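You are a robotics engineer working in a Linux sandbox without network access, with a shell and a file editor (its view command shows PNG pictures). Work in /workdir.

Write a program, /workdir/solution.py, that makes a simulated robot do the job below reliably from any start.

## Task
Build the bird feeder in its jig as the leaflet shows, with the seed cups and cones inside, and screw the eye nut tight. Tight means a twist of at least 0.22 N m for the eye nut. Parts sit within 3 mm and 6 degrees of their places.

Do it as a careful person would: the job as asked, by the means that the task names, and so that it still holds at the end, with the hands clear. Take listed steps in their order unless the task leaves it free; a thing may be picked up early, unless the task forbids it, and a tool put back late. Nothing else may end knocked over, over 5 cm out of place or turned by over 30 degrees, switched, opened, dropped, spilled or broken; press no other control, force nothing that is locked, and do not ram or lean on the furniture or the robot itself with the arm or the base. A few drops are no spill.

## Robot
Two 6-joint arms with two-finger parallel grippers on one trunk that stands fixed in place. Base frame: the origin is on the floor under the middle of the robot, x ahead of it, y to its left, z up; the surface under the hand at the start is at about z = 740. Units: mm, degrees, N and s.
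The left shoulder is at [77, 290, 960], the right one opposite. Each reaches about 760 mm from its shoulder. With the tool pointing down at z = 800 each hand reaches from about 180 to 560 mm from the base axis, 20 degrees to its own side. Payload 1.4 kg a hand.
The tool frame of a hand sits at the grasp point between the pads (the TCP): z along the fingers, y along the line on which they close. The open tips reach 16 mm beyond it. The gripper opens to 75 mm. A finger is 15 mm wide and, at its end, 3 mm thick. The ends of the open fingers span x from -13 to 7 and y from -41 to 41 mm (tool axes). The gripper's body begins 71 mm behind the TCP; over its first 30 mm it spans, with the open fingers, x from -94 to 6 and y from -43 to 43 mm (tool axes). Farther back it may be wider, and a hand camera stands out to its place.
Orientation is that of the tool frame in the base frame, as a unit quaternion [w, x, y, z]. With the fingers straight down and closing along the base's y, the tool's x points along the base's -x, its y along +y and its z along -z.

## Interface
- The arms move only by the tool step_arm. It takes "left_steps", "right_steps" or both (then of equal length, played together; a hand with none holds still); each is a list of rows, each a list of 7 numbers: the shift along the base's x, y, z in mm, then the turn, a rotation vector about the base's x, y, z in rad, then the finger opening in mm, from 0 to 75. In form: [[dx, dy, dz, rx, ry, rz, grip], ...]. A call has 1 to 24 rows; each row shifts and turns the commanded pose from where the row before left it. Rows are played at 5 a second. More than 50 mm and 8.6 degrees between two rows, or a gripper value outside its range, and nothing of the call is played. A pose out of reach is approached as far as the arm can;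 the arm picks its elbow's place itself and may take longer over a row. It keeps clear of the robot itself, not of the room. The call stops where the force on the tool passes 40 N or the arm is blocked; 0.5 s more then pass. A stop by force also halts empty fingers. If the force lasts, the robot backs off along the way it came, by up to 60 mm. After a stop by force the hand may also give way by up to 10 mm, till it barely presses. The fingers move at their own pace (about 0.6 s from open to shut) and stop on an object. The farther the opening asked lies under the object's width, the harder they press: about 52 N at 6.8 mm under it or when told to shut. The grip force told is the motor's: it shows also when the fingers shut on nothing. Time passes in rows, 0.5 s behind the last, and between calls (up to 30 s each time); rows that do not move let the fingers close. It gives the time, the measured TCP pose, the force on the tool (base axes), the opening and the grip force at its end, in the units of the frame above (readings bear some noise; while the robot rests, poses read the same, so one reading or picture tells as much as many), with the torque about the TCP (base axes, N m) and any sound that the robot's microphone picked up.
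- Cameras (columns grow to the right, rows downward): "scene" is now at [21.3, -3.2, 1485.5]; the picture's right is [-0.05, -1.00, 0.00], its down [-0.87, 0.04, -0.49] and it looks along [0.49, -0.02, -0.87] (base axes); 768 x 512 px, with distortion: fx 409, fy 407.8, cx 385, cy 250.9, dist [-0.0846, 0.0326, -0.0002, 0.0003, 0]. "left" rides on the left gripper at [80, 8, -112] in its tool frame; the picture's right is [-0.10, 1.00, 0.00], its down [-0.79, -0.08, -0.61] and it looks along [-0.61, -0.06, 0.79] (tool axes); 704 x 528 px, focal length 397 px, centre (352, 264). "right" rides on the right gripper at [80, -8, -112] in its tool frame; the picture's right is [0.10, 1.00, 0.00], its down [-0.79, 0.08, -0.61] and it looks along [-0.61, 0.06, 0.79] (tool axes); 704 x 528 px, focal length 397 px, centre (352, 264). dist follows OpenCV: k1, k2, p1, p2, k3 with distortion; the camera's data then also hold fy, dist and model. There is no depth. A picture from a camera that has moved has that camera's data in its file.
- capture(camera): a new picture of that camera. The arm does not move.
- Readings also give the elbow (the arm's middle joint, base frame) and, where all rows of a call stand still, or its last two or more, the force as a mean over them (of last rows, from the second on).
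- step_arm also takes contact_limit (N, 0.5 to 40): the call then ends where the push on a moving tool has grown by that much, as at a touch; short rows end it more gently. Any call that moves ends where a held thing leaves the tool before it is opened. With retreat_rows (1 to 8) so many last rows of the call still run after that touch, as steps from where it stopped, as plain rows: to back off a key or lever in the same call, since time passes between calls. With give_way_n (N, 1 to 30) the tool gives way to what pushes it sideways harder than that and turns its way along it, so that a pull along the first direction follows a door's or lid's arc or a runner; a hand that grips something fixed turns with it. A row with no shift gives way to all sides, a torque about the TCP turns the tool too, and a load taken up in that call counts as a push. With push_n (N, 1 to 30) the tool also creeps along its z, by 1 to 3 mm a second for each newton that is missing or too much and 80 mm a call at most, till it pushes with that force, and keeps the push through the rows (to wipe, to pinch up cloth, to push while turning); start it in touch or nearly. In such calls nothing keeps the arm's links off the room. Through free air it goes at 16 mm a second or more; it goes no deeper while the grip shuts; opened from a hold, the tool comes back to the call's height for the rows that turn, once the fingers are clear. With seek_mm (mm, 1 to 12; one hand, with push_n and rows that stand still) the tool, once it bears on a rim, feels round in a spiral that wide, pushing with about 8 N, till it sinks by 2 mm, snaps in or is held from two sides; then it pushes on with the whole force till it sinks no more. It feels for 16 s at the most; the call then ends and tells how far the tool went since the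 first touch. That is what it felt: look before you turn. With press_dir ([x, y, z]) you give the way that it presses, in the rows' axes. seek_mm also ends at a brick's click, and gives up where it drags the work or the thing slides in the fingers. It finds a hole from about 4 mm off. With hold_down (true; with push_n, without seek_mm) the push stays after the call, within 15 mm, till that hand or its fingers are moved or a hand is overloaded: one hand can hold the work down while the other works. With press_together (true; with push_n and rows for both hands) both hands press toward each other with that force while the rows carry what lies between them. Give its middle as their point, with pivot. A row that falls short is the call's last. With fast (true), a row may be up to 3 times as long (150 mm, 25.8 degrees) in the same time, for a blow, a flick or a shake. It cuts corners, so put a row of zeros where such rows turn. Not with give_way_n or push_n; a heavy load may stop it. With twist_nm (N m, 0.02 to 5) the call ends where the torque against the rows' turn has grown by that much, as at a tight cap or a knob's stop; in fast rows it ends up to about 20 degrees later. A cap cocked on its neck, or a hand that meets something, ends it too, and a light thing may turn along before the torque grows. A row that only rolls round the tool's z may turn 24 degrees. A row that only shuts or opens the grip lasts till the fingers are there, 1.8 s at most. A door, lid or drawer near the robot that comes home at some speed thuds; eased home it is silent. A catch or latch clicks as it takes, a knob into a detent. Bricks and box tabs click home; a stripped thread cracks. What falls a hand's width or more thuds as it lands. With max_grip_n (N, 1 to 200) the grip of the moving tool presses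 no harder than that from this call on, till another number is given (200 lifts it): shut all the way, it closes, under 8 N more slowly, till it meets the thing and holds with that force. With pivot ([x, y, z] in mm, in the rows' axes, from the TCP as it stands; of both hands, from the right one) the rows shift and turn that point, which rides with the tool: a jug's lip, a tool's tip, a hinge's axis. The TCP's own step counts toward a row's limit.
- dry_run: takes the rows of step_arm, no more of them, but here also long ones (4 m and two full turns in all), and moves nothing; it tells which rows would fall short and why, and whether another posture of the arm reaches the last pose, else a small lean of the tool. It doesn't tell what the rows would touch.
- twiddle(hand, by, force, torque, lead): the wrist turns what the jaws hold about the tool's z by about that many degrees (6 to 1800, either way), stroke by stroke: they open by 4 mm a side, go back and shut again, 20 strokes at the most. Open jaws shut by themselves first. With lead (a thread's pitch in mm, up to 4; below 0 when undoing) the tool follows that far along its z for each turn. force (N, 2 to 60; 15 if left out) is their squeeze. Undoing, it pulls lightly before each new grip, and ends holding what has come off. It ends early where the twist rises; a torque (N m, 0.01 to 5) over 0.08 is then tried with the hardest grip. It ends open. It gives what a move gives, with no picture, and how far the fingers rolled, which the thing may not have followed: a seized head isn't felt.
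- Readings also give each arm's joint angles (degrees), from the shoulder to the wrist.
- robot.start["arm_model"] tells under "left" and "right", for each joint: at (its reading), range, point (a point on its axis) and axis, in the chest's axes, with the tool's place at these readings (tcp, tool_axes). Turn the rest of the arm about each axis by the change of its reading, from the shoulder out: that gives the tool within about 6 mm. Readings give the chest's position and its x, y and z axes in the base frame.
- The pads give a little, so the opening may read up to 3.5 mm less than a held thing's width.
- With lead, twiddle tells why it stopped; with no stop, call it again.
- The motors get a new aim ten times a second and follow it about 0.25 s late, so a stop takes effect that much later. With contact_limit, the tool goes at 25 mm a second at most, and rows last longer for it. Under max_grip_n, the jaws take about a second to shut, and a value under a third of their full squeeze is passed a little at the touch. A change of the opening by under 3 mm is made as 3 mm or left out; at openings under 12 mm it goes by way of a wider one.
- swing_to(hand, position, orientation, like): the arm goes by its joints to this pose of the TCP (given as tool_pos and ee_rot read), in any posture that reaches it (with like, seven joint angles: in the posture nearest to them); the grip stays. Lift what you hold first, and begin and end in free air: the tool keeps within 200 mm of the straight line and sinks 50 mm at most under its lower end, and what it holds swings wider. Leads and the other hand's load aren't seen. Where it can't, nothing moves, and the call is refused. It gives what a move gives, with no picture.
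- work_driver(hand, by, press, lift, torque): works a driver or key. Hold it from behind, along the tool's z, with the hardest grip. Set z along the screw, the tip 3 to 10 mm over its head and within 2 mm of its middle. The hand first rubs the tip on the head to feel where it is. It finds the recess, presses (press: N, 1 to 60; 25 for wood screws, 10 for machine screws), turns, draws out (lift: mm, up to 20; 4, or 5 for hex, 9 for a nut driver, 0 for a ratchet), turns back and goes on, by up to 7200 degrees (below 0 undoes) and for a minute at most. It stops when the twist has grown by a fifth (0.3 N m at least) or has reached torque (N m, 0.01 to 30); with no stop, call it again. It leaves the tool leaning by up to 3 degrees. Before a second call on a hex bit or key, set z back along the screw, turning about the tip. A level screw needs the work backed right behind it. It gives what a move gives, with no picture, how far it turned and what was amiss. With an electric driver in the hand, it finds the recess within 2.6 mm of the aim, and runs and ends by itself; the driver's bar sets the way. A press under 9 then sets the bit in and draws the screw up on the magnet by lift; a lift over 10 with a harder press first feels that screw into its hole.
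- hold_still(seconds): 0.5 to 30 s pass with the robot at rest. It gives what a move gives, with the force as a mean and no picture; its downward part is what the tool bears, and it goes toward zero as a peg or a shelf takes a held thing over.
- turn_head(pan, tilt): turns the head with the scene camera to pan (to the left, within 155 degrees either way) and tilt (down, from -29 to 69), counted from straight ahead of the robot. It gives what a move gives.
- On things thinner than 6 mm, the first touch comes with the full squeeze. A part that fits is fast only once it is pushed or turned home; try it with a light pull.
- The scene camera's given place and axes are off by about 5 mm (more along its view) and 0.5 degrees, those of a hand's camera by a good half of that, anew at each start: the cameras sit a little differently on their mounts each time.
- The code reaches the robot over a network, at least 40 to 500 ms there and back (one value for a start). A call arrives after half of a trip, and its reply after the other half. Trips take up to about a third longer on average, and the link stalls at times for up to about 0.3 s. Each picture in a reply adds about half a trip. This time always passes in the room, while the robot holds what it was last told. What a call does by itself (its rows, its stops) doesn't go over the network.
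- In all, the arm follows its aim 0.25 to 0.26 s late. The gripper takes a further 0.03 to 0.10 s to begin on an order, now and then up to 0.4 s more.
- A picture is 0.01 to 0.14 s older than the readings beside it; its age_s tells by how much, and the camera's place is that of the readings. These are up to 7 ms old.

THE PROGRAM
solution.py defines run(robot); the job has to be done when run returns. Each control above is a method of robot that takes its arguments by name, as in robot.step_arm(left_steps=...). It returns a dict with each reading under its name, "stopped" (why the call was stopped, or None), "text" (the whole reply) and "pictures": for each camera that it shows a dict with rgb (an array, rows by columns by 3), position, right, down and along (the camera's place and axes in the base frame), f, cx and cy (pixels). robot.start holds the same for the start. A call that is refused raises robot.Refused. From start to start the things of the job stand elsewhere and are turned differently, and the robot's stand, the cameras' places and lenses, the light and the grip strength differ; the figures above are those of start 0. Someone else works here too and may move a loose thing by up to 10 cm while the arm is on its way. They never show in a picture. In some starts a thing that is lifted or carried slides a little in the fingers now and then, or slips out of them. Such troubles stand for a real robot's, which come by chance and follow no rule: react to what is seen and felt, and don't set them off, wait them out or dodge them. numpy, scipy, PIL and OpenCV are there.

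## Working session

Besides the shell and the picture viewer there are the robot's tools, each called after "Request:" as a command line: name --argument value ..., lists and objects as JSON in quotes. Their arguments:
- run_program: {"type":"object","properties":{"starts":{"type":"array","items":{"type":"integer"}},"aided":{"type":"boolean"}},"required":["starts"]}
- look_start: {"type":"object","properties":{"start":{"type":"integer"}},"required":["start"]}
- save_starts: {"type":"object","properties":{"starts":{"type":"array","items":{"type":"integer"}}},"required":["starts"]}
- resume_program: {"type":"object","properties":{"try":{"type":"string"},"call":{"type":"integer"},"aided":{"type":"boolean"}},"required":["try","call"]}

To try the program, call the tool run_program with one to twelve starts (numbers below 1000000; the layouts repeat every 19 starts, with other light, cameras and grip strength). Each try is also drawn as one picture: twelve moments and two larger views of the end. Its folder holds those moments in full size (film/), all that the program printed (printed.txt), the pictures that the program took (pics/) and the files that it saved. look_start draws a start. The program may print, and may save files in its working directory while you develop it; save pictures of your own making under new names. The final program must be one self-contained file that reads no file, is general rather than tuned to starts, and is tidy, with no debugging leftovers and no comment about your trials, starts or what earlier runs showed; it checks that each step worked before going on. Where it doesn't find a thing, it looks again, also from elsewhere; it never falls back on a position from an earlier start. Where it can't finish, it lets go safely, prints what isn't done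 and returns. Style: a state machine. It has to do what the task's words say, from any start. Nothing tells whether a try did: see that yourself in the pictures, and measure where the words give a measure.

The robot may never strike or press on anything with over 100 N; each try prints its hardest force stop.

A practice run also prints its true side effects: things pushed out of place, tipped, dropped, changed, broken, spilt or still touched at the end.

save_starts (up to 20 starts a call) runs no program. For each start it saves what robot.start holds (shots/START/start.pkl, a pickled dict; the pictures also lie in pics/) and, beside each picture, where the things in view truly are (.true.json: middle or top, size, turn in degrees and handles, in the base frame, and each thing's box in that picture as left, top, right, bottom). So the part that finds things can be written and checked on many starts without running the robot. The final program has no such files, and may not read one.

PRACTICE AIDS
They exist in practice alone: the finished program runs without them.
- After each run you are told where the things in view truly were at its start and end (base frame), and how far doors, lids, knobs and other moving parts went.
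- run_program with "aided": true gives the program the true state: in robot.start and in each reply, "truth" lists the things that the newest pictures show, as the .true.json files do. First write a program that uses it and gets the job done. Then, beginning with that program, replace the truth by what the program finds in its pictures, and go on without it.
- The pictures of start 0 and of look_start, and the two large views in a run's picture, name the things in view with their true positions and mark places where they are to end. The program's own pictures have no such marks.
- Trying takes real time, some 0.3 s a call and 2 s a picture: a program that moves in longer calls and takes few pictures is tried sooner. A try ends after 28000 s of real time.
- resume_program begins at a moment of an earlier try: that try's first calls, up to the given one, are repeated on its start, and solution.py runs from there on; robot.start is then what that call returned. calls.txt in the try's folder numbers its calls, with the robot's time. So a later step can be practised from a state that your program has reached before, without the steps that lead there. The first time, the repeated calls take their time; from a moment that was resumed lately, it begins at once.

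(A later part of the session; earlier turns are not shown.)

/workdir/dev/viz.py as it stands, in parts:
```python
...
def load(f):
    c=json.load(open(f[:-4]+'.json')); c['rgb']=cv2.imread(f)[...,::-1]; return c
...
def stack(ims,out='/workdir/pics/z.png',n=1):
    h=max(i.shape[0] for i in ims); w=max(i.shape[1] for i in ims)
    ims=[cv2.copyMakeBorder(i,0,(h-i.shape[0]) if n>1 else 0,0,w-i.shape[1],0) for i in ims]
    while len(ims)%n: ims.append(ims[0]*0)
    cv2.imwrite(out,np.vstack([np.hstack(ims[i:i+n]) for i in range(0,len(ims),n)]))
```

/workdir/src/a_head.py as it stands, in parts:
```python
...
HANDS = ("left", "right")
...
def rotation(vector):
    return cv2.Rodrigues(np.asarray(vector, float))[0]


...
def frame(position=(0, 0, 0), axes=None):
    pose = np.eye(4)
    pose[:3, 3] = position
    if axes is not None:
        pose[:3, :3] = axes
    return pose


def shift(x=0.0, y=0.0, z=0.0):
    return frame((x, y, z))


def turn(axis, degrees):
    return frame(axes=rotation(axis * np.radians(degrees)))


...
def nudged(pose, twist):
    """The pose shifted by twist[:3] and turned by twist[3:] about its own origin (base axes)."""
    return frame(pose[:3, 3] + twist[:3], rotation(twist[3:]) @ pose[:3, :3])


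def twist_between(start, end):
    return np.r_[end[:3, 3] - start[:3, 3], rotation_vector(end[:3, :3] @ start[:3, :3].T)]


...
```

```bash
cd /workdir && cat dev/fitpar.py dev/viz.py dev/kin.py dev/base0.py dev/base1.py dev/t5.py dev/t6.py dev/mos.py dev/zoom.py; ls runs/005_start7/pics | head -80 | tr '\n' ' '
```

```text
for f in('src/a_head.py','src/b_shapes.py','src/e_vision.py','dev/model.py','dev/viz.py'): exec(open('/workdir/'+f).read())
def fitpar(build,par,names,views,poses_of,iters=(4,3,2,1.4,1,1),fixed_views=False,free_bodies=None):
    """views: list of View; poses_of(B,view)-> list of (shape name,pose)"""
    par=dict(par)
    for width in iters:
        S,B=build(par); D={}
        for n in names:
            p=dict(par); p[n]+=.03; S2,B2=build(p); d={}
            for k in S:
                if len(S[k].pieces)==len(S2[k].pieces) and all(np.array_equal(a.corners,b.corners) for u,v in zip(S[k].pieces,S2[k].pieces) for a,b in zip(u,v)): continue
                o=S[k].outline; o2=S2[k].outline
                dist,i=cKDTree(np.c_[o2[0],2*abs(o2[1])]).query(np.c_[o[0],2*abs(o[1])])
                dd=o2[0][i]-o[0]; dd-=o[1]*(dd*o[1]).sum(1)[:,None]; dd[np.linalg.norm(dd,axis=1)>.12]=0; d[k]=dd/.03
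            D[n]=(d,B2)
        trees={k:cKDTree(S[k].outline[0]) for k in S}
        H=np.eye(len(names))/3**2; g=np.zeros(len(names)); sup=[]
        for v in views:
            PB=poses_of(B,v); bodies=[Body(S[n],p) for n,p in PB]
            tr=Trace(v,bodies,pitch=3); v.cov=None
            if not fixed_views: adjust([tr],[v],(2,1.4,1,1))
            tr.measure(int(2.5*width)+1); off,w=tr.match(width); sup.append(tr.support()[0])
            A=np.zeros((len(off),len(names))); m=np.einsum('ni,nij->nj',tr.across,tr.motion)
            idx=np.zeros(len(off),int)
            for j,(n,p) in enumerate(PB):
                s=tr.owner==j
                if s.any(): idx[s]=trees[n].query(tr.place[s])[1]
            for c,n in enumerate(names):
                d,B2=D[n]; PB2=poses_of(B2,v)
                for j,(k,p) in enumerate(PB):
                    s=tr.owner==j
                    if k in d: A[s,c]+=((d[k][idx[s]]@p[:3,:3].T)*m[s]).sum(1)
                    if not np.array_equal(PB2[j][1],p): A[s,c]+=((apply(PB2[j][1],tr.place[s])-tr.points[s])/.03*m[s]).sum(1)
            if not fixed_views:
                C=np.einsum('ni,nij->nj',tr.across,tr.jacobian(v.pose[:3,3])); Cw=C.T*w
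                P=np.linalg.solve(Cw@C+1e-6*np.eye(6),Cw); A=A-C@(P@A); off=off-C@(P@off)
            H+=(A.T*w)@A; g+=(A.T*w)@off
        st=np.linalg.solve(H,g); sd=np.sqrt(np.diag(np.linalg.inv(H)))
        for n,s in zip(names,st): par[n]+=s
        print(width,np.mean(sup),abs(st).max(),flush=True)
    print(', '.join(f'{n}={par[n]:.2f}'+(f'(~{s:.1f})' if s>.25 else '') for n,s in zip(names,sd)))
    return par
import json,glob,pickle,time,os,sys
np.set_printoptions(precision=2, suppress=True, linewidth=200)
def load(f):
    c=json.load(open(f[:-4]+'.json')); c['rgb']=cv2.imread(f)[...,::-1]; return c
def overlay(view,bodies,s=2,crop=None,traced=None,pitch=2,label=None):
    tr=Trace(view,bodies,traced,pitch)
    x0,y0,x1,y1=crop or (0,0,*view.size)
    im=view.rgb[y0:y1,x0:x1,::-1]; im=(im/np.percentile(im,99.5)).clip(0,1)**.8*255
    im=cv2.resize(im.astype(np.uint8),None,fx=s,fy=s,interpolation=cv2.INTER_CUBIC)
    for p in tr.pixels:
        q=((p-(x0,y0)+.5)*s-.5).round().astype(int)
        if 0<=q[0]<im.shape[1] and 0<=q[1]<im.shape[0]: im[q[1],q[0]]=(255,255,0)
    if label: cv2.putText(im,label,(4,14),0,.5,(0,255,255),1)
    return im
def stack(ims,out='/workdir/pics/z.png',n=1):
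    h=max(i.shape[0] for i in ims); w=max(i.shape[1] for i in ims)
    ims=[cv2.copyMakeBorder(i,0,(h-i.shape[0]) if n>1 else 0,0,w-i.shape[1],0) for i in ims]
    while len(ims)%n: ims.append(ims[0]*0)
    cv2.imwrite(out,np.vstack([np.hstack(ims[i:i+n]) for i in range(0,len(ims),n)]))
import numpy as np
from scipy.spatial.transform import Rotation as Rot
from scipy.optimize import least_squares
class Arm:
    def __init__(s,start,h):
        m=start['arm_model'][h]; k=[0,1,3,4,5,6]; s.h=h
        c=np.array(start['chest position'])
        s.q0=np.array(m['at'])[k]; s.rng=np.array(m['range'])[k]
        s.pt=np.array(m['point'])[k]+c; ax=np.array(m['axis'])[k]; s.ax=ax/np.linalg.norm(ax,axis=1)[:,None]
        s.p0=np.array(m['tcp'])+c; s.R0=Rot.from_matrix(np.array(m['tool_axes']).T).as_matrix()
    def fk(s,q,full=False):
        R=np.eye(3); t=np.zeros(3); P=[];A=[]
        for i in range(6):
            P.append(R@s.pt[i]+t); A.append(R@s.ax[i])
            Ri=Rot.from_rotvec(s.ax[i]*np.radians(q[i]-s.q0[i])).as_matrix()
            t=t+R@(s.pt[i]-Ri@s.pt[i]); R=R@Ri
        if full: return R@s.p0+t,R@s.R0,np.array(P),np.array(A)
        return R@s.p0+t,R@s.R0
    def ik(s,p,R,q=None):
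        q=np.array([0,20,80,70,90,0.] if q is None else q,float)
        for it in range(60):
            pp,RR,P,A=s.fk(q,True)
            e=np.r_[p-pp,200*Rot.from_matrix(R@RR.T).as_rotvec()]
            if np.linalg.norm(e)<0.05: break
            J=np.vstack([np.cross(A,pp-P).T,200*A.T])
            d=np.degrees(J.T@np.linalg.solve(J@J.T+100*np.eye(6),e))
            d*=min(1,20/np.abs(d).max())
            q=np.clip(q+d,s.rng[:,0],s.rng[:,1])
        return q,np.linalg.norm(e)
import numpy as np, cv2, pickle, time
from scipy.spatial.transform import Rotation as Rot
np.set_printoptions(precision=2, suppress=True, linewidth=200)
DOWN = np.diag([-1., 1., -1.])
def rv(v): return Rot.from_rotvec(v).as_matrix()
def rz(d): return rv([0,0,np.radians(d)])
def ry(d): return rv([0,np.radians(d),0])
def rx(d): return rv([np.radians(d),0,0])
def q2m(q): return Rot.from_quat([q[1],q[2],q[3],q[0]]).as_matrix()
def m2q(m):
    q=Rot.from_matrix(m).as_quat(); return [q[3],q[0],q[1],q[2]]
class Bot:
    def __init__(s, robot):
        s.r=robot; s.last=robot.start; s.log=[]
        s.cmd={h:s.pose(h) for h in('left','right')}
        s.grip={h:75. for h in('left','right')}
    def pose(s,h): return np.array(s.last[h+'_tool_pos'],float), q2m(s.last[h+'_ee_rot'])
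    def call(s,name,**k):
        r=getattr(s.r,name)(**k)
        if 'left_tool_pos' in r: s.last=r
        s.log.append((name,k,r)); return r
    def go(s,h,p,R,grip=None,step=30,**k):
        if grip is not None: s.grip[h]=grip
        p0,R0=s.cmd[h]
        d=np.array(p,float)-p0; w=Rot.from_matrix(R@R0.T).as_rotvec()
        n=int(max(1,np.ceil(np.linalg.norm(d)/step),np.ceil(np.linalg.norm(w)/0.13)))
        rows=[[*(d/n),*(w/n),s.grip[h]]]*n
        for i in range(0,n,24):
            r=s.call('step_arm',**{h+'_steps':[[float(x) for x in q] for q in rows[i:i+24]]},**k)
        s.cmd[h]=(np.array(p,float),R)
        pm,Rm=s.pose(h)
        print(h,'to',np.array(p),'err',pm-p,np.degrees(Rot.from_matrix(Rm@R.T).as_rotvec()),'F',r[h+'_wrist_force'],r['stopped'],list(r['pictures']),r['time_s'])
        return r
    def cap(s,c): return s.call('capture',camera=c)
    def save(s): pickle.dump(s.log,open('log.pkl','wb'))
class Bot2(Bot):
    def __init__(s,robot):
        super().__init__(robot); s.arm={h:Arm(robot.start,h) for h in('left','right')}
    def q(s,h): return np.array(s.last[h+'_joint angles'])[[0,1,3,4,5,6]]
    def go(s,h,p,R,grip=None,step=30,**k):
        q,e=s.arm[h].ik(np.array(p,float),R,s.q(h))
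        if e>1 or q[2]<22: print('UNREACH',h,p,q,e); return None
        if grip is not None: s.grip[h]=grip
        p0,R0=s.cmd[h]
        d=np.array(p,float)-p0; w=Rot.from_matrix(R@R0.T).as_rotvec()
        n=int(max(1,np.ceil(np.linalg.norm(d)/step),np.ceil(np.linalg.norm(w)/0.13)))
        rows=[[*(d/n),*(w/n),s.grip[h]]]*n
        for i in range(0,n,24):
            r=s.call('step_arm',**{h+'_steps':[[float(x) for x in q] for q in rows[i:i+24]]},**k)
        s.cmd[h]=(np.array(p,float),R); r['cmd']=s.cmd[h]; r['hand']=h
        pm,Rm=s.pose(h)
        print(h,np.array(p),'err',pm-p,'dq',s.arm[h].ik(pm,Rm,q)[0]-q,'F',r[h+'_wrist_force'],r['stopped'],'OUT' if 'out of reach' in r['text'] else '')
        return r
    def look(s,h,pt,R,dist,ang=17,grip=None):
        """put pt at ang degrees off the tool axis, dist from the camera"""
        c=np.array([80,8 if h=='left' else -8,-112.]); a=np.radians(ang)
        t=c+dist*np.array([-np.sin(a),0,np.cos(a)]); t[1]=0
        if s.go(h,np.array(pt)-R@t,R,grip) is not None: s.cap(h)
exec(open('/workdir/dev/fitpar.py').read())
def mount(h):
    p=np.array([80,8 if h=='left' else -8,-112.]); al=unit(np.array([0,0,-9.])-p); r=unit(np.cross(al,Z)); r*=np.sign(r[1]); return frame(p,np.array([r,np.cross(al,r),al]).T)
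print(mount('left'))
L=pickle.load(open('runs/006_start3/log.pkl','rb')); V=[]
for n,k,r in L:
    if n=='step_arm': last=r
    if n=='capture' and k['camera']=='left':
        v=View(r['pictures']['left']); v.pose=mount('left'); v.w=last['left_grip_width']; V.append(v)
FP.update(ia=1.2,ib=2.6,ic=4,zc=-42,zd=-52,tc=29,td=32,ta=6,tb=13,xc0=-62,gap=0,dy=0)
blk=Shape(box((-94,6),(-45,45),(-101,-55)))
def pos(B,v): return [(s,shift(0,s*v.w/2+B[0])) for s in(-1,1)]
def bf(p): return buildf(p)[0],[p['dy']]
names=['zt','xt0','xt1','t0','xa1','ta','xb1','tb','xc1','tc','td','ia','ib','ic','dy','xb0','xc0','zd']
p=fitpar(bf,FP,names,V,pos,iters=(6,4,3,2,1.4,1,1),fixed_views=True)
S,B=bf(p); ims=[]
for v in (V[4],V[3]):
    v.rgb=v.rgb**.6; ims.append(overlay(v,[Body(S[s],q) for s,q in pos(B,v)],2,(0,170,704,420),pitch=1))
stack(ims)
for h in HANDS:
  E=[]
  for s in range(19):
    st=pickle.load(open(f'shots/{s}/start.pkl','rb')); v=View(st['pictures'][h]); v.pose=mount(h); v.cov=spread(2,.2); w=st[h+'_grip_width']
    bodies=[Body(S[k],shift(0,k*w/2)) for k in(-1,1)]; pri={v:v.pose}
    tr=Trace(v,bodies); v.pose=nudged(v.pose,-search([tr],bodies,v.pose[:3,3],v.cov)); tr=Trace(v,bodies); adjust([tr],[v],priors=pri)
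    E.append([*(-apply(mount(h)@inverse(v.pose),np.zeros(3))),tr.support()[0]])
  E=np.array(E); print(h,E.T,E.mean(0),E.std(0),sep='\n')
exec(open('/workdir/dev/fitpar.py').read())
par,PO=pickle.load(open('dev/par5.pkl','rb')); V={}
for f,p in PO.items():
    v=View(load(f)); v.pose=p; V[f.split('/')[-1][:3]]=v
print(V['045'].on_plane([[380,117]],758),V['042'].on_plane([[361,118]],764),V['047'].on_plane([[404,125]],775),V['079'].on_plane([[360,38]],787))
Q=dict(br=11,bh=10,bi=3.3,bX=279.5,bY=-266,nr=10,nh=16,nR=12.5,nt=3.4,nz=31,nX=292,nY=-355,nA=90,
 c0=8,c1=14,c2=17,c3=16,c4=12.5,c5=5,cX=286,cY=-105,ch=54,
 bn0=71.2,bn1=85,bnd=5,bq=3.5,mX=415,mY=-430,mA=-28,
 w=15,s0=0,s1=9,tw=11,th=15,vh=6,hq=3.5,rX=332,rY=449,rA=-178)
def bl(p):
    g=type('P',(),p); S={}
    S['bead']=Shape((rod(g.br,(0,g.bh),sides=24),rod(g.bi,(0,g.bh))),spacing=1)
    ring=[[(np.cos(a)*(g.nR+g.nt*np.cos(b)),g.nt*np.sin(b),g.nz+np.sin(a)*(g.nR+g.nt*np.cos(b))) for b in np.arange(16)*np.pi/8] for a in np.arange(17)*np.pi/8]
    S['nut']=Shape(rod(g.nr,(0,g.nh),sides=24),*[Convex(ring[k]+ring[k+1]) for k in range(16)],spacing=1)
    S['cone']=Shape(lathe([(g.c0,0),(g.c1,7),(g.c2,18),(g.c3,30),(g.c4,42),(g.c5,g.ch)]),spacing=1)
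    S['beam']=Shape((box(both(94),both(7),both(12)),box(both(g.bq),both(g.bq),both(12)),*[box((s*g.bn0,s*g.bn1),both(7),(-12,g.bnd-12)) for s in both(1)]))
    S['board']=Shape((Convex([(x,s*y,z) for x in both(100) for s in both(1) for y,z in((g.w,0),(g.w,g.s1),(g.tw,g.th))]),Convex([(x,y,z) for x in both(100) for y,z in((-g.w,0),(g.w,0),(0,g.vh))]),box(both(g.hq),both(g.hq),(0,g.th))))
    return S,[('bead',shift(g.bX,g.bY,748)),('nut',shift(g.nX,g.nY,748)@turn(Z,g.nA)),('cone',shift(g.cX,g.cY,748)),('beam',shift(g.mX,g.mY,760)@turn(Z,g.mA)),('board',shift(g.rX,g.rY,740)@turn(Z,g.rA))]
if len(sys.argv)>1:
    Q.update(eval('dict(%s)'%sys.argv[1]))
    vs=[V[k] for k in('025','027','029','033','035','038','040','042','045','047','055','074','076','079')]
    Q=fitpar(bl,Q,[n for n in Q if n!='s0'],vs,lambda B,v:B,iters=(6,4,3,2,1.4,1,1),fixed_views=True)
S,B=bl(Q); bodies=[Body(S[n],p) for n,p in B]
stack([overlay(V[k],bodies,4,(x,y,x+120,y+120),pitch=1) for k,x,y in(('042',300,70),('045',75,40),('045',320,60),('035',550,20),('047',350,60),('025',500,130),('079',440,60),('074',170,20),('035',410,60))],n=3)
import cv2,sys,glob,numpy as np
def mosaic(fs,out,n=4,s=.5,crop=None):
    ims=[]
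    for f in fs:
        i=cv2.imread(f); 
        if 'scene' in f: i=cv2.resize(i,(704,528))
        if crop: i=i[crop[1]:crop[3],crop[0]:crop[2]]
        i=cv2.resize(i,None,fx=s,fy=s,interpolation=cv2.INTER_AREA)
        cv2.putText(i,f.split('/')[-1][:-4],(5,14),0,.5,(0,255,255),1); ims.append(i)
    while len(ims)%n: ims.append(ims[0]*0)
    cv2.imwrite(out,np.vstack([np.hstack(ims[i:i+n]) for i in range(0,len(ims),n)]))
if __name__=='__main__':
    fs=sorted(glob.glob(sys.argv[1]+'/pics/*.png')); fs=[f for f in fs if int(sys.argv[2])<=int(f.split('/')[-1].split('_')[0])<=int(sys.argv[3])]
    mosaic(fs,'/workdir/pics/m.png',int(sys.argv[4]) if len(sys.argv)>4 else 4,float(sys.argv[5]) if len(sys.argv)>5 else .5,(0,0,704,400))
import cv2,numpy as np,sys
def zoom(f,x0,y0,x1,y1,s=2,grid=True,gam=.8):
    im=cv2.imread(f) if isinstance(f,str) else f
    im=im[y0:y1,x0:x1].astype(np.float32); im=(im/max(np.percentile(im,99.5),1))**gam*250
    im=np.clip(cv2.resize(im,None,fx=s,fy=s,interpolation=cv2.INTER_CUBIC),0,255).astype(np.uint8)
    if grid:
        st=50 if s<3 else 20
        for x in range((x0//st+1)*st,x1,st):
            X=int((x-x0+.5)*s); cv2.line(im,(X,0),(X,8),(0,255,255),1); cv2.putText(im,str(x),(X+2,18),0,.4,(0,255,255),1)
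        for y in range((y0//st+1)*st,y1,st):
            Y=int((y-y0+.5)*s); cv2.line(im,(0,Y),(8,Y),(0,255,255),1); cv2.putText(im,str(y),(10,Y+4),0,.4,(0,255,255),1)
    return im
def stack(ims,out='/workdir/pics/z.png',n=1):
    h=max(i.shape[0] for i in ims); w=max(i.shape[1] for i in ims)
    ims=[cv2.copyMakeBorder(i,0,(h-i.shape[0]) if n>1 else 0,0,w-i.shape[1],0) for i in ims]
    while len(ims)%n: ims.append(ims[0]*0)
    cv2.imwrite(out,np.vstack([np.hstack(ims[i:i+n]) for i in range(0,len(ims),n)]))
000_left.json 000_left.png 000_right.json 000_right.png 000_scene.json 000_scene.png 005_right.json 005_right.png 007_right.json 007_right.png 009_right.json 009_right.png 012_right.json 012_right.png 015_right.json 015_right.png 017_right.json 017_right.png 021_right.json 021_right.png 025_right.json 025_right.png 027_right.json 027_right.png 029_right.json 029_right.png 033_right.json 033_right.png 035_right.json 035_right.png 038_right.json 038_right.png 040_right.json 040_right.png 042_right.json 042_right.png 045_right.json 045_right.png 047_right.json 047_right.png 052_left.json 052_left.png 055_left.json 055_left.png 057_left.json 057_left.png 061_left.json 061_left.png 063_left.json 063_left.png 065_left.json 065_left.png 068_left.json 068_left.png 070_left.json 070_left.png 074_left.json 074_left.png 076_left.json 076_left.png 079_left.json 079_left.png 
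```

View /workdir/start0/pics/000_scene.png

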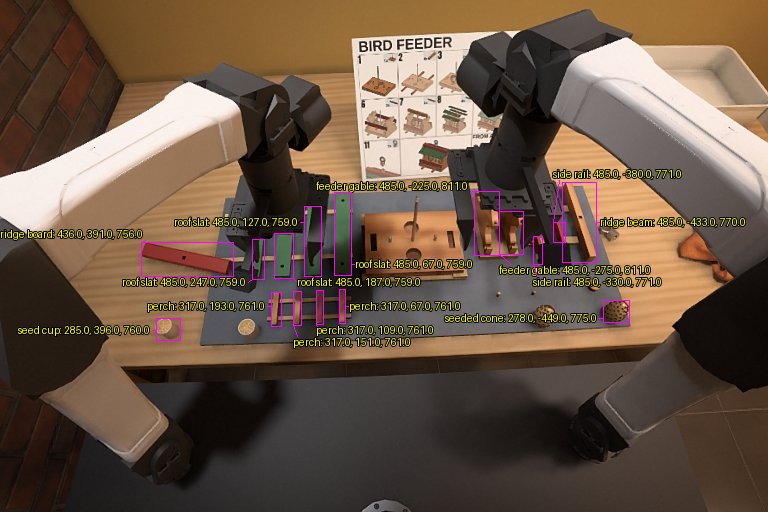

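```bash
cd /workdir && time python3 dev/t6.py "bX=280,bY=-282,nX=276.3,nY=-380,cX=272,cY=-110"; cat shots/7/pics/000_scene.true.json | head -c 2500
```

```text
[[ 279.96 -282.    758.  ]] [[ 276.27 -380.15  764.  ]] [[ 272.04 -110.06  775.  ]] [[332.35 370.57 787.  ]]
6 0.37125933324442906 2.091957743476711
4 0.44323015912357994 0.9290200297178463
3 0.4570516318814123 0.699954252885024
2 0.4749145983790129 0.6477462967980913
1.4 0.5024803369277866 0.5544721180581733
1 0.5089940843916335 0.48111525759733664
1 0.5173214734513768 0.4480379795037861
br=11.02, bh=12.48, bi=3.29, bX=279.08, bY=-282.04, nr=9.18, nh=13.54, nR=12.51, nt=2.56, nz=29.39, nX=278.62, nY=-380.13, nA=90.07(~0.4), c0=4.88(~0.8), c1=16.86, c2=18.15, c3=17.09, c4=12.96, c5=6.06, cX=273.84, cY=-108.32, ch=52.50, bn0=71.59(~0.4), bn1=84.64(~0.3), bnd=5.65, bq=3.43, mX=415.20, mY=-429.90, mA=-28.10, w=15.04, s1=11.87, tw=12.54, th=16.21, vh=4.34(~0.8), hq=3.66, rX=331.71, rY=449.38, rA=-177.86
{"time_s": 0.0, "things": [{"name": "feeder gable", "centre": [435.0, -175.0, 811.0], "size": [144.0, 12.0, 125.0], "yaw": 0.0, "tilt": 0, "foot_top_z": [748.0, 873.0], "box": [426, 170, 445, 239]}, {"name": "feeder gable", "centre": [435.0, -225.0, 811.0], "size": [144.0, 12.0, 125.0], "yaw": 0.0, "tilt": 0, "foot_top_z": [748.0, 873.0], "box": [445, 168, 468, 236]}, {"name": "side rail", "centre": [435.0, -280.0, 771.0], "size": [188.0, 6.0, 26.0], "yaw": 0.0, "tilt": 0, "foot_top_z": [758.0, 784.0], "box": [465, 173, 488, 243]}, {"name": "side rail", "centre": [435.0, -330.0, 771.0], "size": [188.0, 6.0, 26.0], "yaw": 0.0, "tilt": 0, "foot_top_z": [758.0, 784.0], "box": [483, 171, 508, 241]}, {"name": "ridge beam", "centre": [415.0, -430.0, 760.0], "size": [188.0, 14.0, 24.0], "yaw": -28.0, "tilt": 0, "foot_top_z":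 [748.0, 772.0], "box": [522, 178, 545, 244]}, {"name": "roof slat", "centre": [435.0, 117.0, 759.0], "size": [200.0, 32.0, 7.0], "yaw": 0.0, "tilt": 0, "foot_top_z": [756.0, 763.0], "box": [307, 192, 323, 266]}, {"name": "roof slat", "centre": [435.0, 177.0, 759.0], "size": [200.0, 32.0, 7.0], "yaw": 0.0, "tilt": 0, "foot_top_z": [756.0, 763.0], "box": [282, 194, 297, 268]}, {"name": "roof slat", "centre": [435.0, 237.0, 759.0], "size": [200.0, 32.0, 7.0], "yaw": 0.0, "tilt": 0, "foot_top_z": [756.0, 763.0], "box": [257, 196, 273, 272]}, {"name": "roof slat", "centre": [435.0, 297.0, 759.0], "size": [200.0, 32.0, 7.0], "yaw": 0.0, "tilt": 0, "foot_top_z": [756.0, 763.0], "box": [231, 199, 249, 274]}, {"name": "ridge board", "centre": [332.0, 449.0, 748.0], "size": [200.0, 30.0, 15.0], "yaw": -178.0, "tilt": 0, "foot_top_z": [740.0, 755.0], "box": [164, 243, 189, 327]}, {"name": "perch", "centre": [267.0, 117.0, 761.0], "size": [10.0, 66.0, 10.0], "yaw": -90.0, "tilt": 0, "foot_top_z": [756.0, 766.0], "box": [313, 277, 321, 307]}, {"name": "perch", "centre": [267.0, 159.0, 761.0], "size": [10.0, 66.0, 10.0], "yaw": -90.0, "tilt": 0, "foot_top_z": [756.0, 766.0], "box": [295, 280, 302, 309]}, {"name": "perch", "centre": [267.0, 201.0, 761.0], "size": [10.0, 66.0, 10.0], "yaw": -90.0, "tilt": 0, "foot_top_z": [756.0, 766.0], "box": [276, 281, 283, 311]}, {"name": "perch", "centre": [267.0, 243.0, 761.0], "size": [10.0, 66.0, 10.0], "yaw": -90.0, "tilt": 0, "foot_top_z": [756.0, 766.0], "box": [257, 284, 264, 313]}, {"name": "seed cup", "centre": [189.0, 348.0, 760.0], "size": [30.0, 30.0, 40.0], "yaw": 17.0, "tilt": 0, "foot_top_z": [740.0, 779.
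real	0m13.417s
user	0m17.179s
sys	0m0.675s
```

View /workdir/pics/z.png

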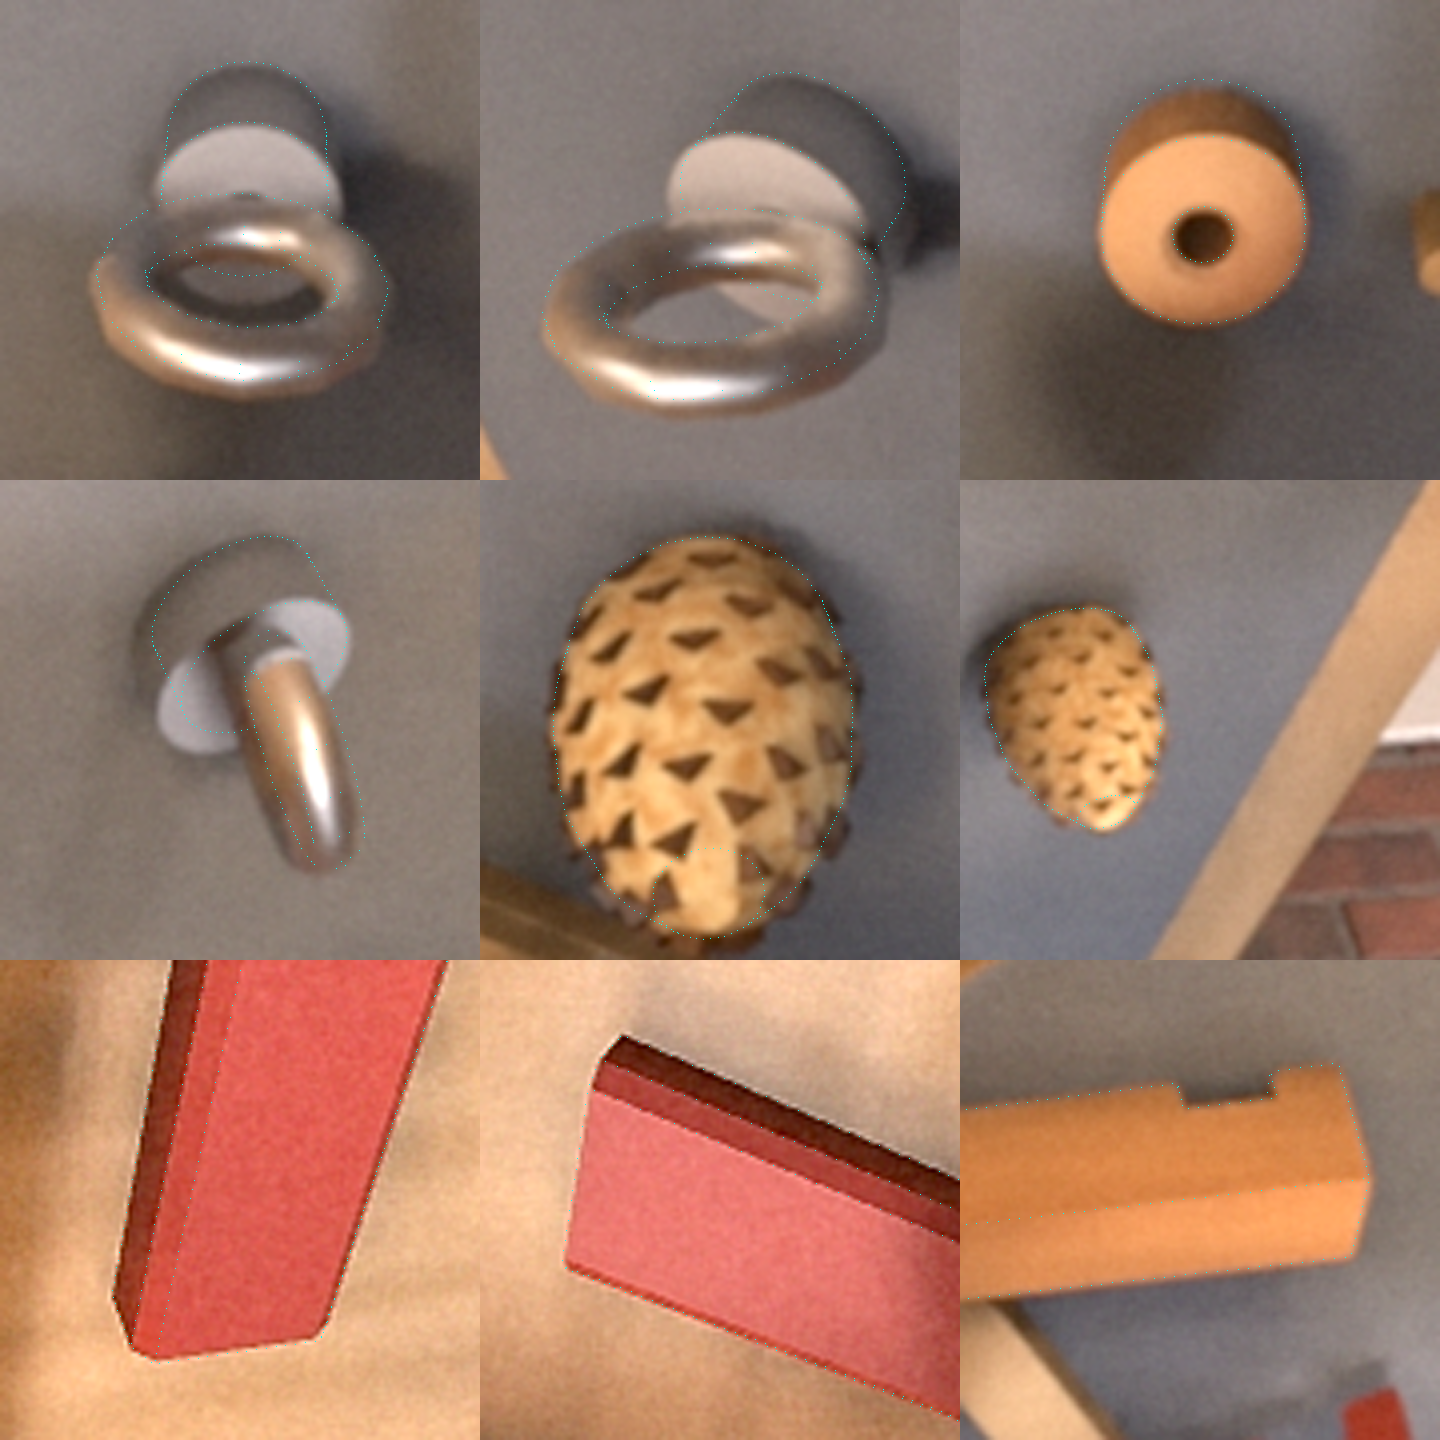

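```bash
cd /workdir && python3 -c "
import pickle,numpy as np
for s in (0,7):
  st=pickle.load(open(f'shots/{s}/start.pkl','rb'))
  for h in ('left','right'):
    print(h,st['arm_model'][h])
print(st.keys())
L=pickle.load(open('runs/005_start7/log.pkl','rb'))
print(L[3][2]['text'])
print({k:v for k,v in L[3][2].items() if k not in('text','pictures')})
"
```

```text
left {'at': [30.23, 14.24, 0.0, 88.47, 76.8, 89.73, 29.69], 'range': [[-148.0, 173.0], [-88.0, 118.0], [0.0, 0.0], [2.0, 175.0], [-88.0, 88.0], [2.0, 178.0], [-118.0, 118.0]], 'point': [[60.0, 300.0, -40.9], [77.3, 289.9, 0.0], [77.3, 289.9, 0.0], [133.4, 257.2, 255.9], [351.3, 130.2, 260.5], [386.0, 110.1, 186.8], [352.0, 129.6, 151.2]], 'axis': [[0.0, 0.0, -1.0], [0.5035, 0.864, 0.0], [0.0, 0.0, 0.0], [0.5035, 0.864, 0.0], [0.5035, 0.864, 0.0], [0.864, -0.5035, 0.0085], [-0.005, 0.0083, 1.0]], 'slides': [False, False, False, False, False, False, False], 'tcp': [308.7, 129.0, 20.0], 'tool_axes': [[-0.9999, 0.0093, -0.005], [0.0094, 0.9999, -0.0083], [0.005, -0.0083, -1.0]]}
right {'at': [26.7, 9.15, 0.0, 82.97, 87.37, 89.57, 26.06], 'range': [[-148.0, 173.0], [-88.0, 118.0], [0.0, 0.0], [2.0, 175.0], [-88.0, 88.0], [2.0, 178.0], [-118.0, 118.0]], 'point': [[60.0, -300.0, -40.9], [77.9, -291.0, 0.0], [77.9, -291.0, 0.0], [115.4, -272.1, 260.6], [336.1, -161.1, 311.5], [372.0, -143.1, 237.9], [336.8, -160.5, 202.2]], 'axis': [[0.0, 0.0, 1.0], [-0.4493, 0.8934, 0.0], [0.0, 0.0, 0.0], [-0.4493, 0.8934, 0.0], [-0.4493, 0.8934, 0.0], [-0.8933, -0.4493, -0.0087], [0.0044, 0.0107, -0.9999]], 'slides': [False, False, False, False, False, False, False], 'tcp': [293.4, -159.6, 71.0], 'tool_axes': [[-0.9999, -0.0111, -0.0045], [-0.0112, 0.9999, 0.0106], [0.0044, 0.0107, -0.9999]]}
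left {'at': [16.75, 14.08, 0.0, 88.67, 76.75, 90.24, 16.19], 'range': [[-148.0, 173.0], [-88.0, 118.0], [0.0, 0.0], [2.0, 175.0], [-88.0, 88.0], [2.0, 178.0], [-118.0, 118.0]], 'point': [[60.0, 300.0, -40.9], [79.1, 294.2, 0.0], [79.1, 294.2, 0.0], [140.6, 275.7, 256.1], [382.1, 203.0, 260.5], [420.6, 191.5, 186.9], [383.1, 202.9, 151.2]], 'axis': [[0.0, 0.0, -1.0], [0.2882, 0.9576, 0.0], [0.0, 0.0, 0.0], [0.2882, 0.9576, 0.0], [0.2882, 0.9576, 0.0], [0.9575, -0.2882, 0.0087], [-0.0095, -0.0015, 1.0]], 'slides': [False, False, False, False, False, False, False], 'tcp': [340.3, 203.5, 19.8], 'tool_axes': [[-0.9999, 0.0097, -0.0095], [0.0097, 1.0, 0.0016], [0.0095, 0.0015, -1.0]]}
right {'at': [-27.92, 4.71, 0.0, 100.32, 75.39, 90.44, -27.33], 'range': [[-148.0, 173.0], [-88.0, 118.0], [0.0, 0.0], [2.0, 175.0], [-88.0, 88.0], [2.0, 178.0], [-118.0, 118.0]], 'point': [[60.0, -300.0, -40.9], [77.7, -309.3, 0.0], [77.7, -309.3, 0.0], [96.9, -319.5, 263.1], [319.7, -437.6, 257.5], [354.1, -455.8, 183.2], [318.8, -437.4, 148.2]], 'axis': [[0.0, 0.0, 1.0], [0.4682, 0.8836, 0.0], [0.0, 0.0, 0.0], [0.4682, 0.8836, 0.0], [0.4682, 0.8836, 0.0], [-0.8836, 0.4682, 0.0074], [-0.0102, -0.0033, -0.9999]], 'slides': [False, False, False, False, False, False, False], 'tcp': [273.5, -437.4, 17.6], 'tool_axes': [[-0.9999, 0.0101, 0.0101], [0.0101, 0.9999, -0.0034], [-0.0102, -0.0033, -0.9999]]}
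dict_keys(['stopped', 'text', 'time_s', 'left_tool_pos', 'left_ee_rot', 'left_wrist_force', 'left_moment', 'left_grip_width', 'left_grasp_force', 'left_joint angles', 'left_elbow', 'right_tool_pos', 'right_ee_rot', 'right_wrist_force', 'right_moment', 'right_grip_width', 'right_grasp_force', 'right_joint angles', 'right_elbow', 'chest position', 'chest axes', 'head pan, tilt', 'pictures', 'arm_model'])
taken
{'stopped': None, 'taken': ''}
```

```bash
cd /workdir && cat > src/c_arm.py <<'EOF'


# ---------------------------------------------------------------- the arms' geometry

UPPER_ARM, FOREARM, FOREARM_BEND, WRIST_LINK = 264.0, 252.24, 13.76, 74.0
TCP_FROM_WRIST = np.array([44.0, 0.0, 166.3])
LOWEST = np.array([-140.0, -80.0, 23.0, -85.0, 8.0, -114.0])
HIGHEST = np.array([165.0, 110.0, 165.0, 85.0, 172.0, 114.0])
SIDE = {"left": -1, "right": 1}
OTHER = {"left": "right", "right": "left"}


def arm_base(hand):
    return np.array([60.0, -300.0 * SIDE[hand], 960.1])


def joint_frames(hand, q):
    """The frame behind each joint, and last that of the tool."""
    side = SIDE[hand]
    steps = (frame(arm_base(hand)) @ turn(Z, side * q[0]),
             shift(20) @ turn(Y, q[1]),
             shift(z=UPPER_ARM) @ turn(Y, q[2] - FOREARM_BEND),
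             shift(z=FOREARM) @ turn(Y, q[3] + FOREARM_BEND),
             shift(z=WRIST_LINK) @ turn(X, side * (q[4] - 90)),
             turn(Z, side * q[5]),
             frame(TCP_FROM_WRIST))
    return np.array(list(itertools.accumulate(steps, np.matmul)))


def tool_pose(hand, q):
    return joint_frames(hand, q)[-1]


def jacobian(hand, q):
    """The tool's twist for one degree of each joint."""
    frames = joint_frames(hand, q)
    axes = frames[range(6), :3, (2, 1, 1, 1, 0, 2)] * np.array([SIDE[hand], 1, 1, 1, SIDE[hand], SIDE[hand]])[:, None]
    return np.vstack([np.cross(axes, frames[6, :3, 3] - frames[:6, :3, 3]).T, axes.T]) * np.pi / 180


def joints_for(hand, poses):
    """The joint angles that give these tool poses; beyond its reach the elbow's angle runs out of range."""
    side, axes = SIDE[hand], poses[..., :3, :3]
    wrist = poses[..., :3, 3] - axes @ TCP_FROM_WRIST - arm_base(hand)
    yaw = np.arctan2(wrist[..., 1], wrist[..., 0])
    cos, sin = np.cos(yaw)[..., None], np.sin(yaw)[..., None]
    ahead, across = cos * axes[..., 0, :] + sin * axes[..., 1, :], cos * axes[..., 1, :] - sin * axes[..., 0, :]
    pitch = np.arctan2(ahead[..., 2], axes[..., 2, 2]) % (2 * np.pi)
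    out = np.hypot(wrist[..., 0], wrist[..., 1]) - 20 - WRIST_LINK * np.sin(pitch)
    up = wrist[..., 2] - WRIST_LINK * np.cos(pitch)
    fold = (out ** 2 + up ** 2 - UPPER_ARM ** 2 - FOREARM ** 2) / (2 * UPPER_ARM * FOREARM)
    elbow = np.arccos(fold.clip(-1, 1))
    shoulder = np.arctan2(out, up) - np.arctan2(FOREARM * np.sin(elbow), UPPER_ARM + FOREARM * np.cos(elbow))
    q = np.degrees(np.stack([side * yaw, shoulder, elbow, pitch - shoulder - elbow,
                             -side * np.arcsin(across[..., 2].clip(-1, 1)),
                             side * np.arctan2(across[..., 0], across[..., 1])], -1))
    q[..., 2] -= 100 * np.maximum(fold - 1, 0)
    return q + (0, 0, FOREARM_BEND, -FOREARM_BEND, 90, 0)


def slack(q):
    """Degrees to the nearest joint limit."""
    return np.minimum(q - LOWEST, HIGHEST - q).min(-1)


def read_pose(reply, hand):
    return frame(reply[hand + "_tool_pos"], Rotation.from_quat(np.roll(reply[hand + "_ee_rot"], -1)).as_matrix())
EOF
cat > dev/t7.py <<'EOF'
for f in('src/a_head.py','src/b_shapes.py','src/c_arm.py','src/e_vision.py','dev/viz.py'): exec(open('/workdir/'+f).read())
L=pickle.load(open('runs/005_start7/log.pkl','rb'))+pickle.load(open('runs/006_start3/log.pkl','rb'))
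E=[];Q=[]
for n,k,r in L:
    if 'left_tool_pos' in r:
        for h in HANDS:
            q=np.array(r[h+'_joint angles'])[[0,1,3,4,5,6]]; P=read_pose(r,h)
            E.append(twist_between(tool_pose(h,q),P)*[1,1,1,57,57,57]); Q.append(joints_for(h,P)-q)
E=np.array(E);Q=np.array(Q); print(E.mean(0),E.std(0),abs(E).max(0)); print(Q.mean(0),Q.std(0),abs(Q).max(0))
q=np.array([10,20,70,30,60,40.]); 
for h in HANDS:
  print(joints_for(h,tool_pose(h,q)), abs(jacobian(h,q)-np.array([twist_between(tool_pose(h,q),tool_pose(h,q+1e-3*e))/1e-3 for e in np.eye(6)]).T).max())
print([r['text'] for n,k,r in L if n=='step_arm'][5])
EOF
python3 dev/t7.py
```

```text
[-0.06 -0.05 -0.05  0.   -0.01 -0.01] [0.2  0.18 0.2  0.05 0.05 0.06] [0.59 0.43 0.6  0.14 0.17 0.18]
[ 0.01 -0.02  0.04 -0.03  0.01  0.01] [0.05 0.06 0.06 0.06 0.05 0.06] [0.13 0.16 0.33 0.18 0.12 0.19]
[10. 20. 70. 30. 60. 40.] 7.440105857448032e-05
[10. 20. 70. 30. 60. 40.] 7.440105857448032e-05
time_s: 14.4
left_tool_pos: [300.7, 402.2, 999.9]
left_ee_rot: [0.003, -0.003, 1.0, 0.004]
left_wrist_force: [-0.7, -0.8, -1.3]
left_moment: [0.03, -0.01, 0.03]
left_grip_width: 75.1
left_grasp_force: 0.0
left_joint angles: [-19.7, 6.3, 0.0, 93.3, 79.9, 90.3, -19.2]
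left_elbow: [106.0, 316.9, 1222.0]
right_tool_pos: [331.6, -13.2, 889.5]
right_ee_rot: [0.215, -0.179, 0.959, 0.044]
right_wrist_force: [-1.2, -1.9, -0.2]
right_moment: [0.05, 0.01, 0.04]
right_grip_width: 75.1
right_grasp_force: 0.0
right_joint angles: [48.4, 17.6, 0.0, 105.9, 33.5, 100.9, 25.1]
right_elbow: [125.8, -225.0, 1212.1]
right joints allow a turn about the tool's z of: [90.0, -150.0]
chest position: [0.0, 0.1, 960.1]
chest axes: [[1.0, 0.0, 0.0], [0.0, 1.0, 0.0], [0.0, 0.0, 1.0]]
head pan, tilt: [-6.6, 65.0]
```

```bash
cd /workdir && cat > dev/xb.py <<'EOF'

import pickle, time
np.set_printoptions(precision=2, suppress=True, linewidth=200)
DOWN = np.diag([-1., 1., -1.])
class XB:
    def __init__(s, robot):
        s.r=robot; s.last=robot.start; s.log=[]
        s.cmd={h:read_pose(s.last,h) for h in HANDS}; s.grip={h:75. for h in HANDS}
    def pose(s,h): return read_pose(s.last,h)
    def q(s,h): return joints_for(h,s.pose(h))
    def call(s,name,**k):
        r=getattr(s.r,name)(**k)
        if 'left_tool_pos' in r: s.last=r
        s.log.append((name,k,r,{h:s.cmd[h].copy() for h in HANDS})); return r
    def swing(s,h,P):
        q=joints_for(h,P); s.cmd[h]=P
        return s.call('swing_to',hand=h,position=P[:3,3].tolist(),orientation=np.roll(Rotation.from_matrix(P[:3,:3]).as_quat(),1).tolist(),like=np.insert(q,2,0).tolist())
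    def rows(s,h,poses):
        out=[]
        for P in poses: out.append([*map(float,twist_between(s.cmd[h],P)),float(s.grip[h])]); s.cmd[h]=P
        return out
    def play(s,paths,**k):
        return s.call('step_arm',**{h+'_steps':s.rows(h,p) for h,p in paths.items()},**k)
    def line(s,h,P,step=30,still=0,**k):
        t=twist_between(s.cmd[h],P); n=int(max(1,np.ceil(np.linalg.norm(t[:3])/step),np.ceil(np.linalg.norm(t[3:])/.13)))
        ps=[nudged(s.cmd[h],t*(i+1)/n) for i in range(n)]+[P]*still
        for i in range(0,len(ps),24): r=s.play({h:ps[i:i+24]},**k)
        return r
    def cap(s,c): return s.call('capture',camera=c)
    def save(s): pickle.dump(s.log,open('log.pkl','wb'))
EOF
cat > dev/mk.sh <<'EOF'
#!/bin/bash
cd /workdir; cat "$@" > solution.py; python3 -m py_compile solution.py && echo ok
EOF
chmod +x dev/mk.sh
cat > dev/x1.py <<'EOF'
def run(robot):
    b=XB(robot)
    P={'left':frame((400,150,900),rotation(np.radians([0,-15,0]))@DOWN),'right':frame((500,-150,880),rotation(np.radians([0,-35,0]))@rotation(np.radians([0,0,50]))@DOWN)}
    for h in HANDS:
        t=time.time(); r=b.swing(h,P[h]); print(r['time_s'],time.time()-t,b.q(h)-joints_for(h,P[h]))
    q0={h:joints_for(h,P[h]) for h in HANDS}
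    def to(d,still=0):
        r=b.play({h:[tool_pose(h,q0[h]+d)]*(1+still) for h in HANDS})
        print(r['time_s'],d[0],*[b.q(h)-q0[h] for h in HANDS],r['left_wrist_force'],r['right_wrist_force'])
    w=np.array([1,1,-1,1.5,1.5,1.5])
    for d in [0,0,.2,.4,.6,.8,1,1.2,1.4,1.6,1.6,1.6,1.4,1.2,1,.8,.6,.4,.2,0,-.2,-.4,-.6,-.6,-.6,1.2,1.2,1.2,-1,-1,-1,1.2,0,-1.2,0,0]: to(d*w)
    for d in [2,-2,0,2,0]: to(d*w,3)
    r=b.call('hold_still',seconds=5); print(*[b.q(h)-q0[h] for h in HANDS])
    b.save()
EOF
dev/mk.sh src/a_head.py src/c_arm.py dev/xb.py dev/x1.py
```

```text
ok
```

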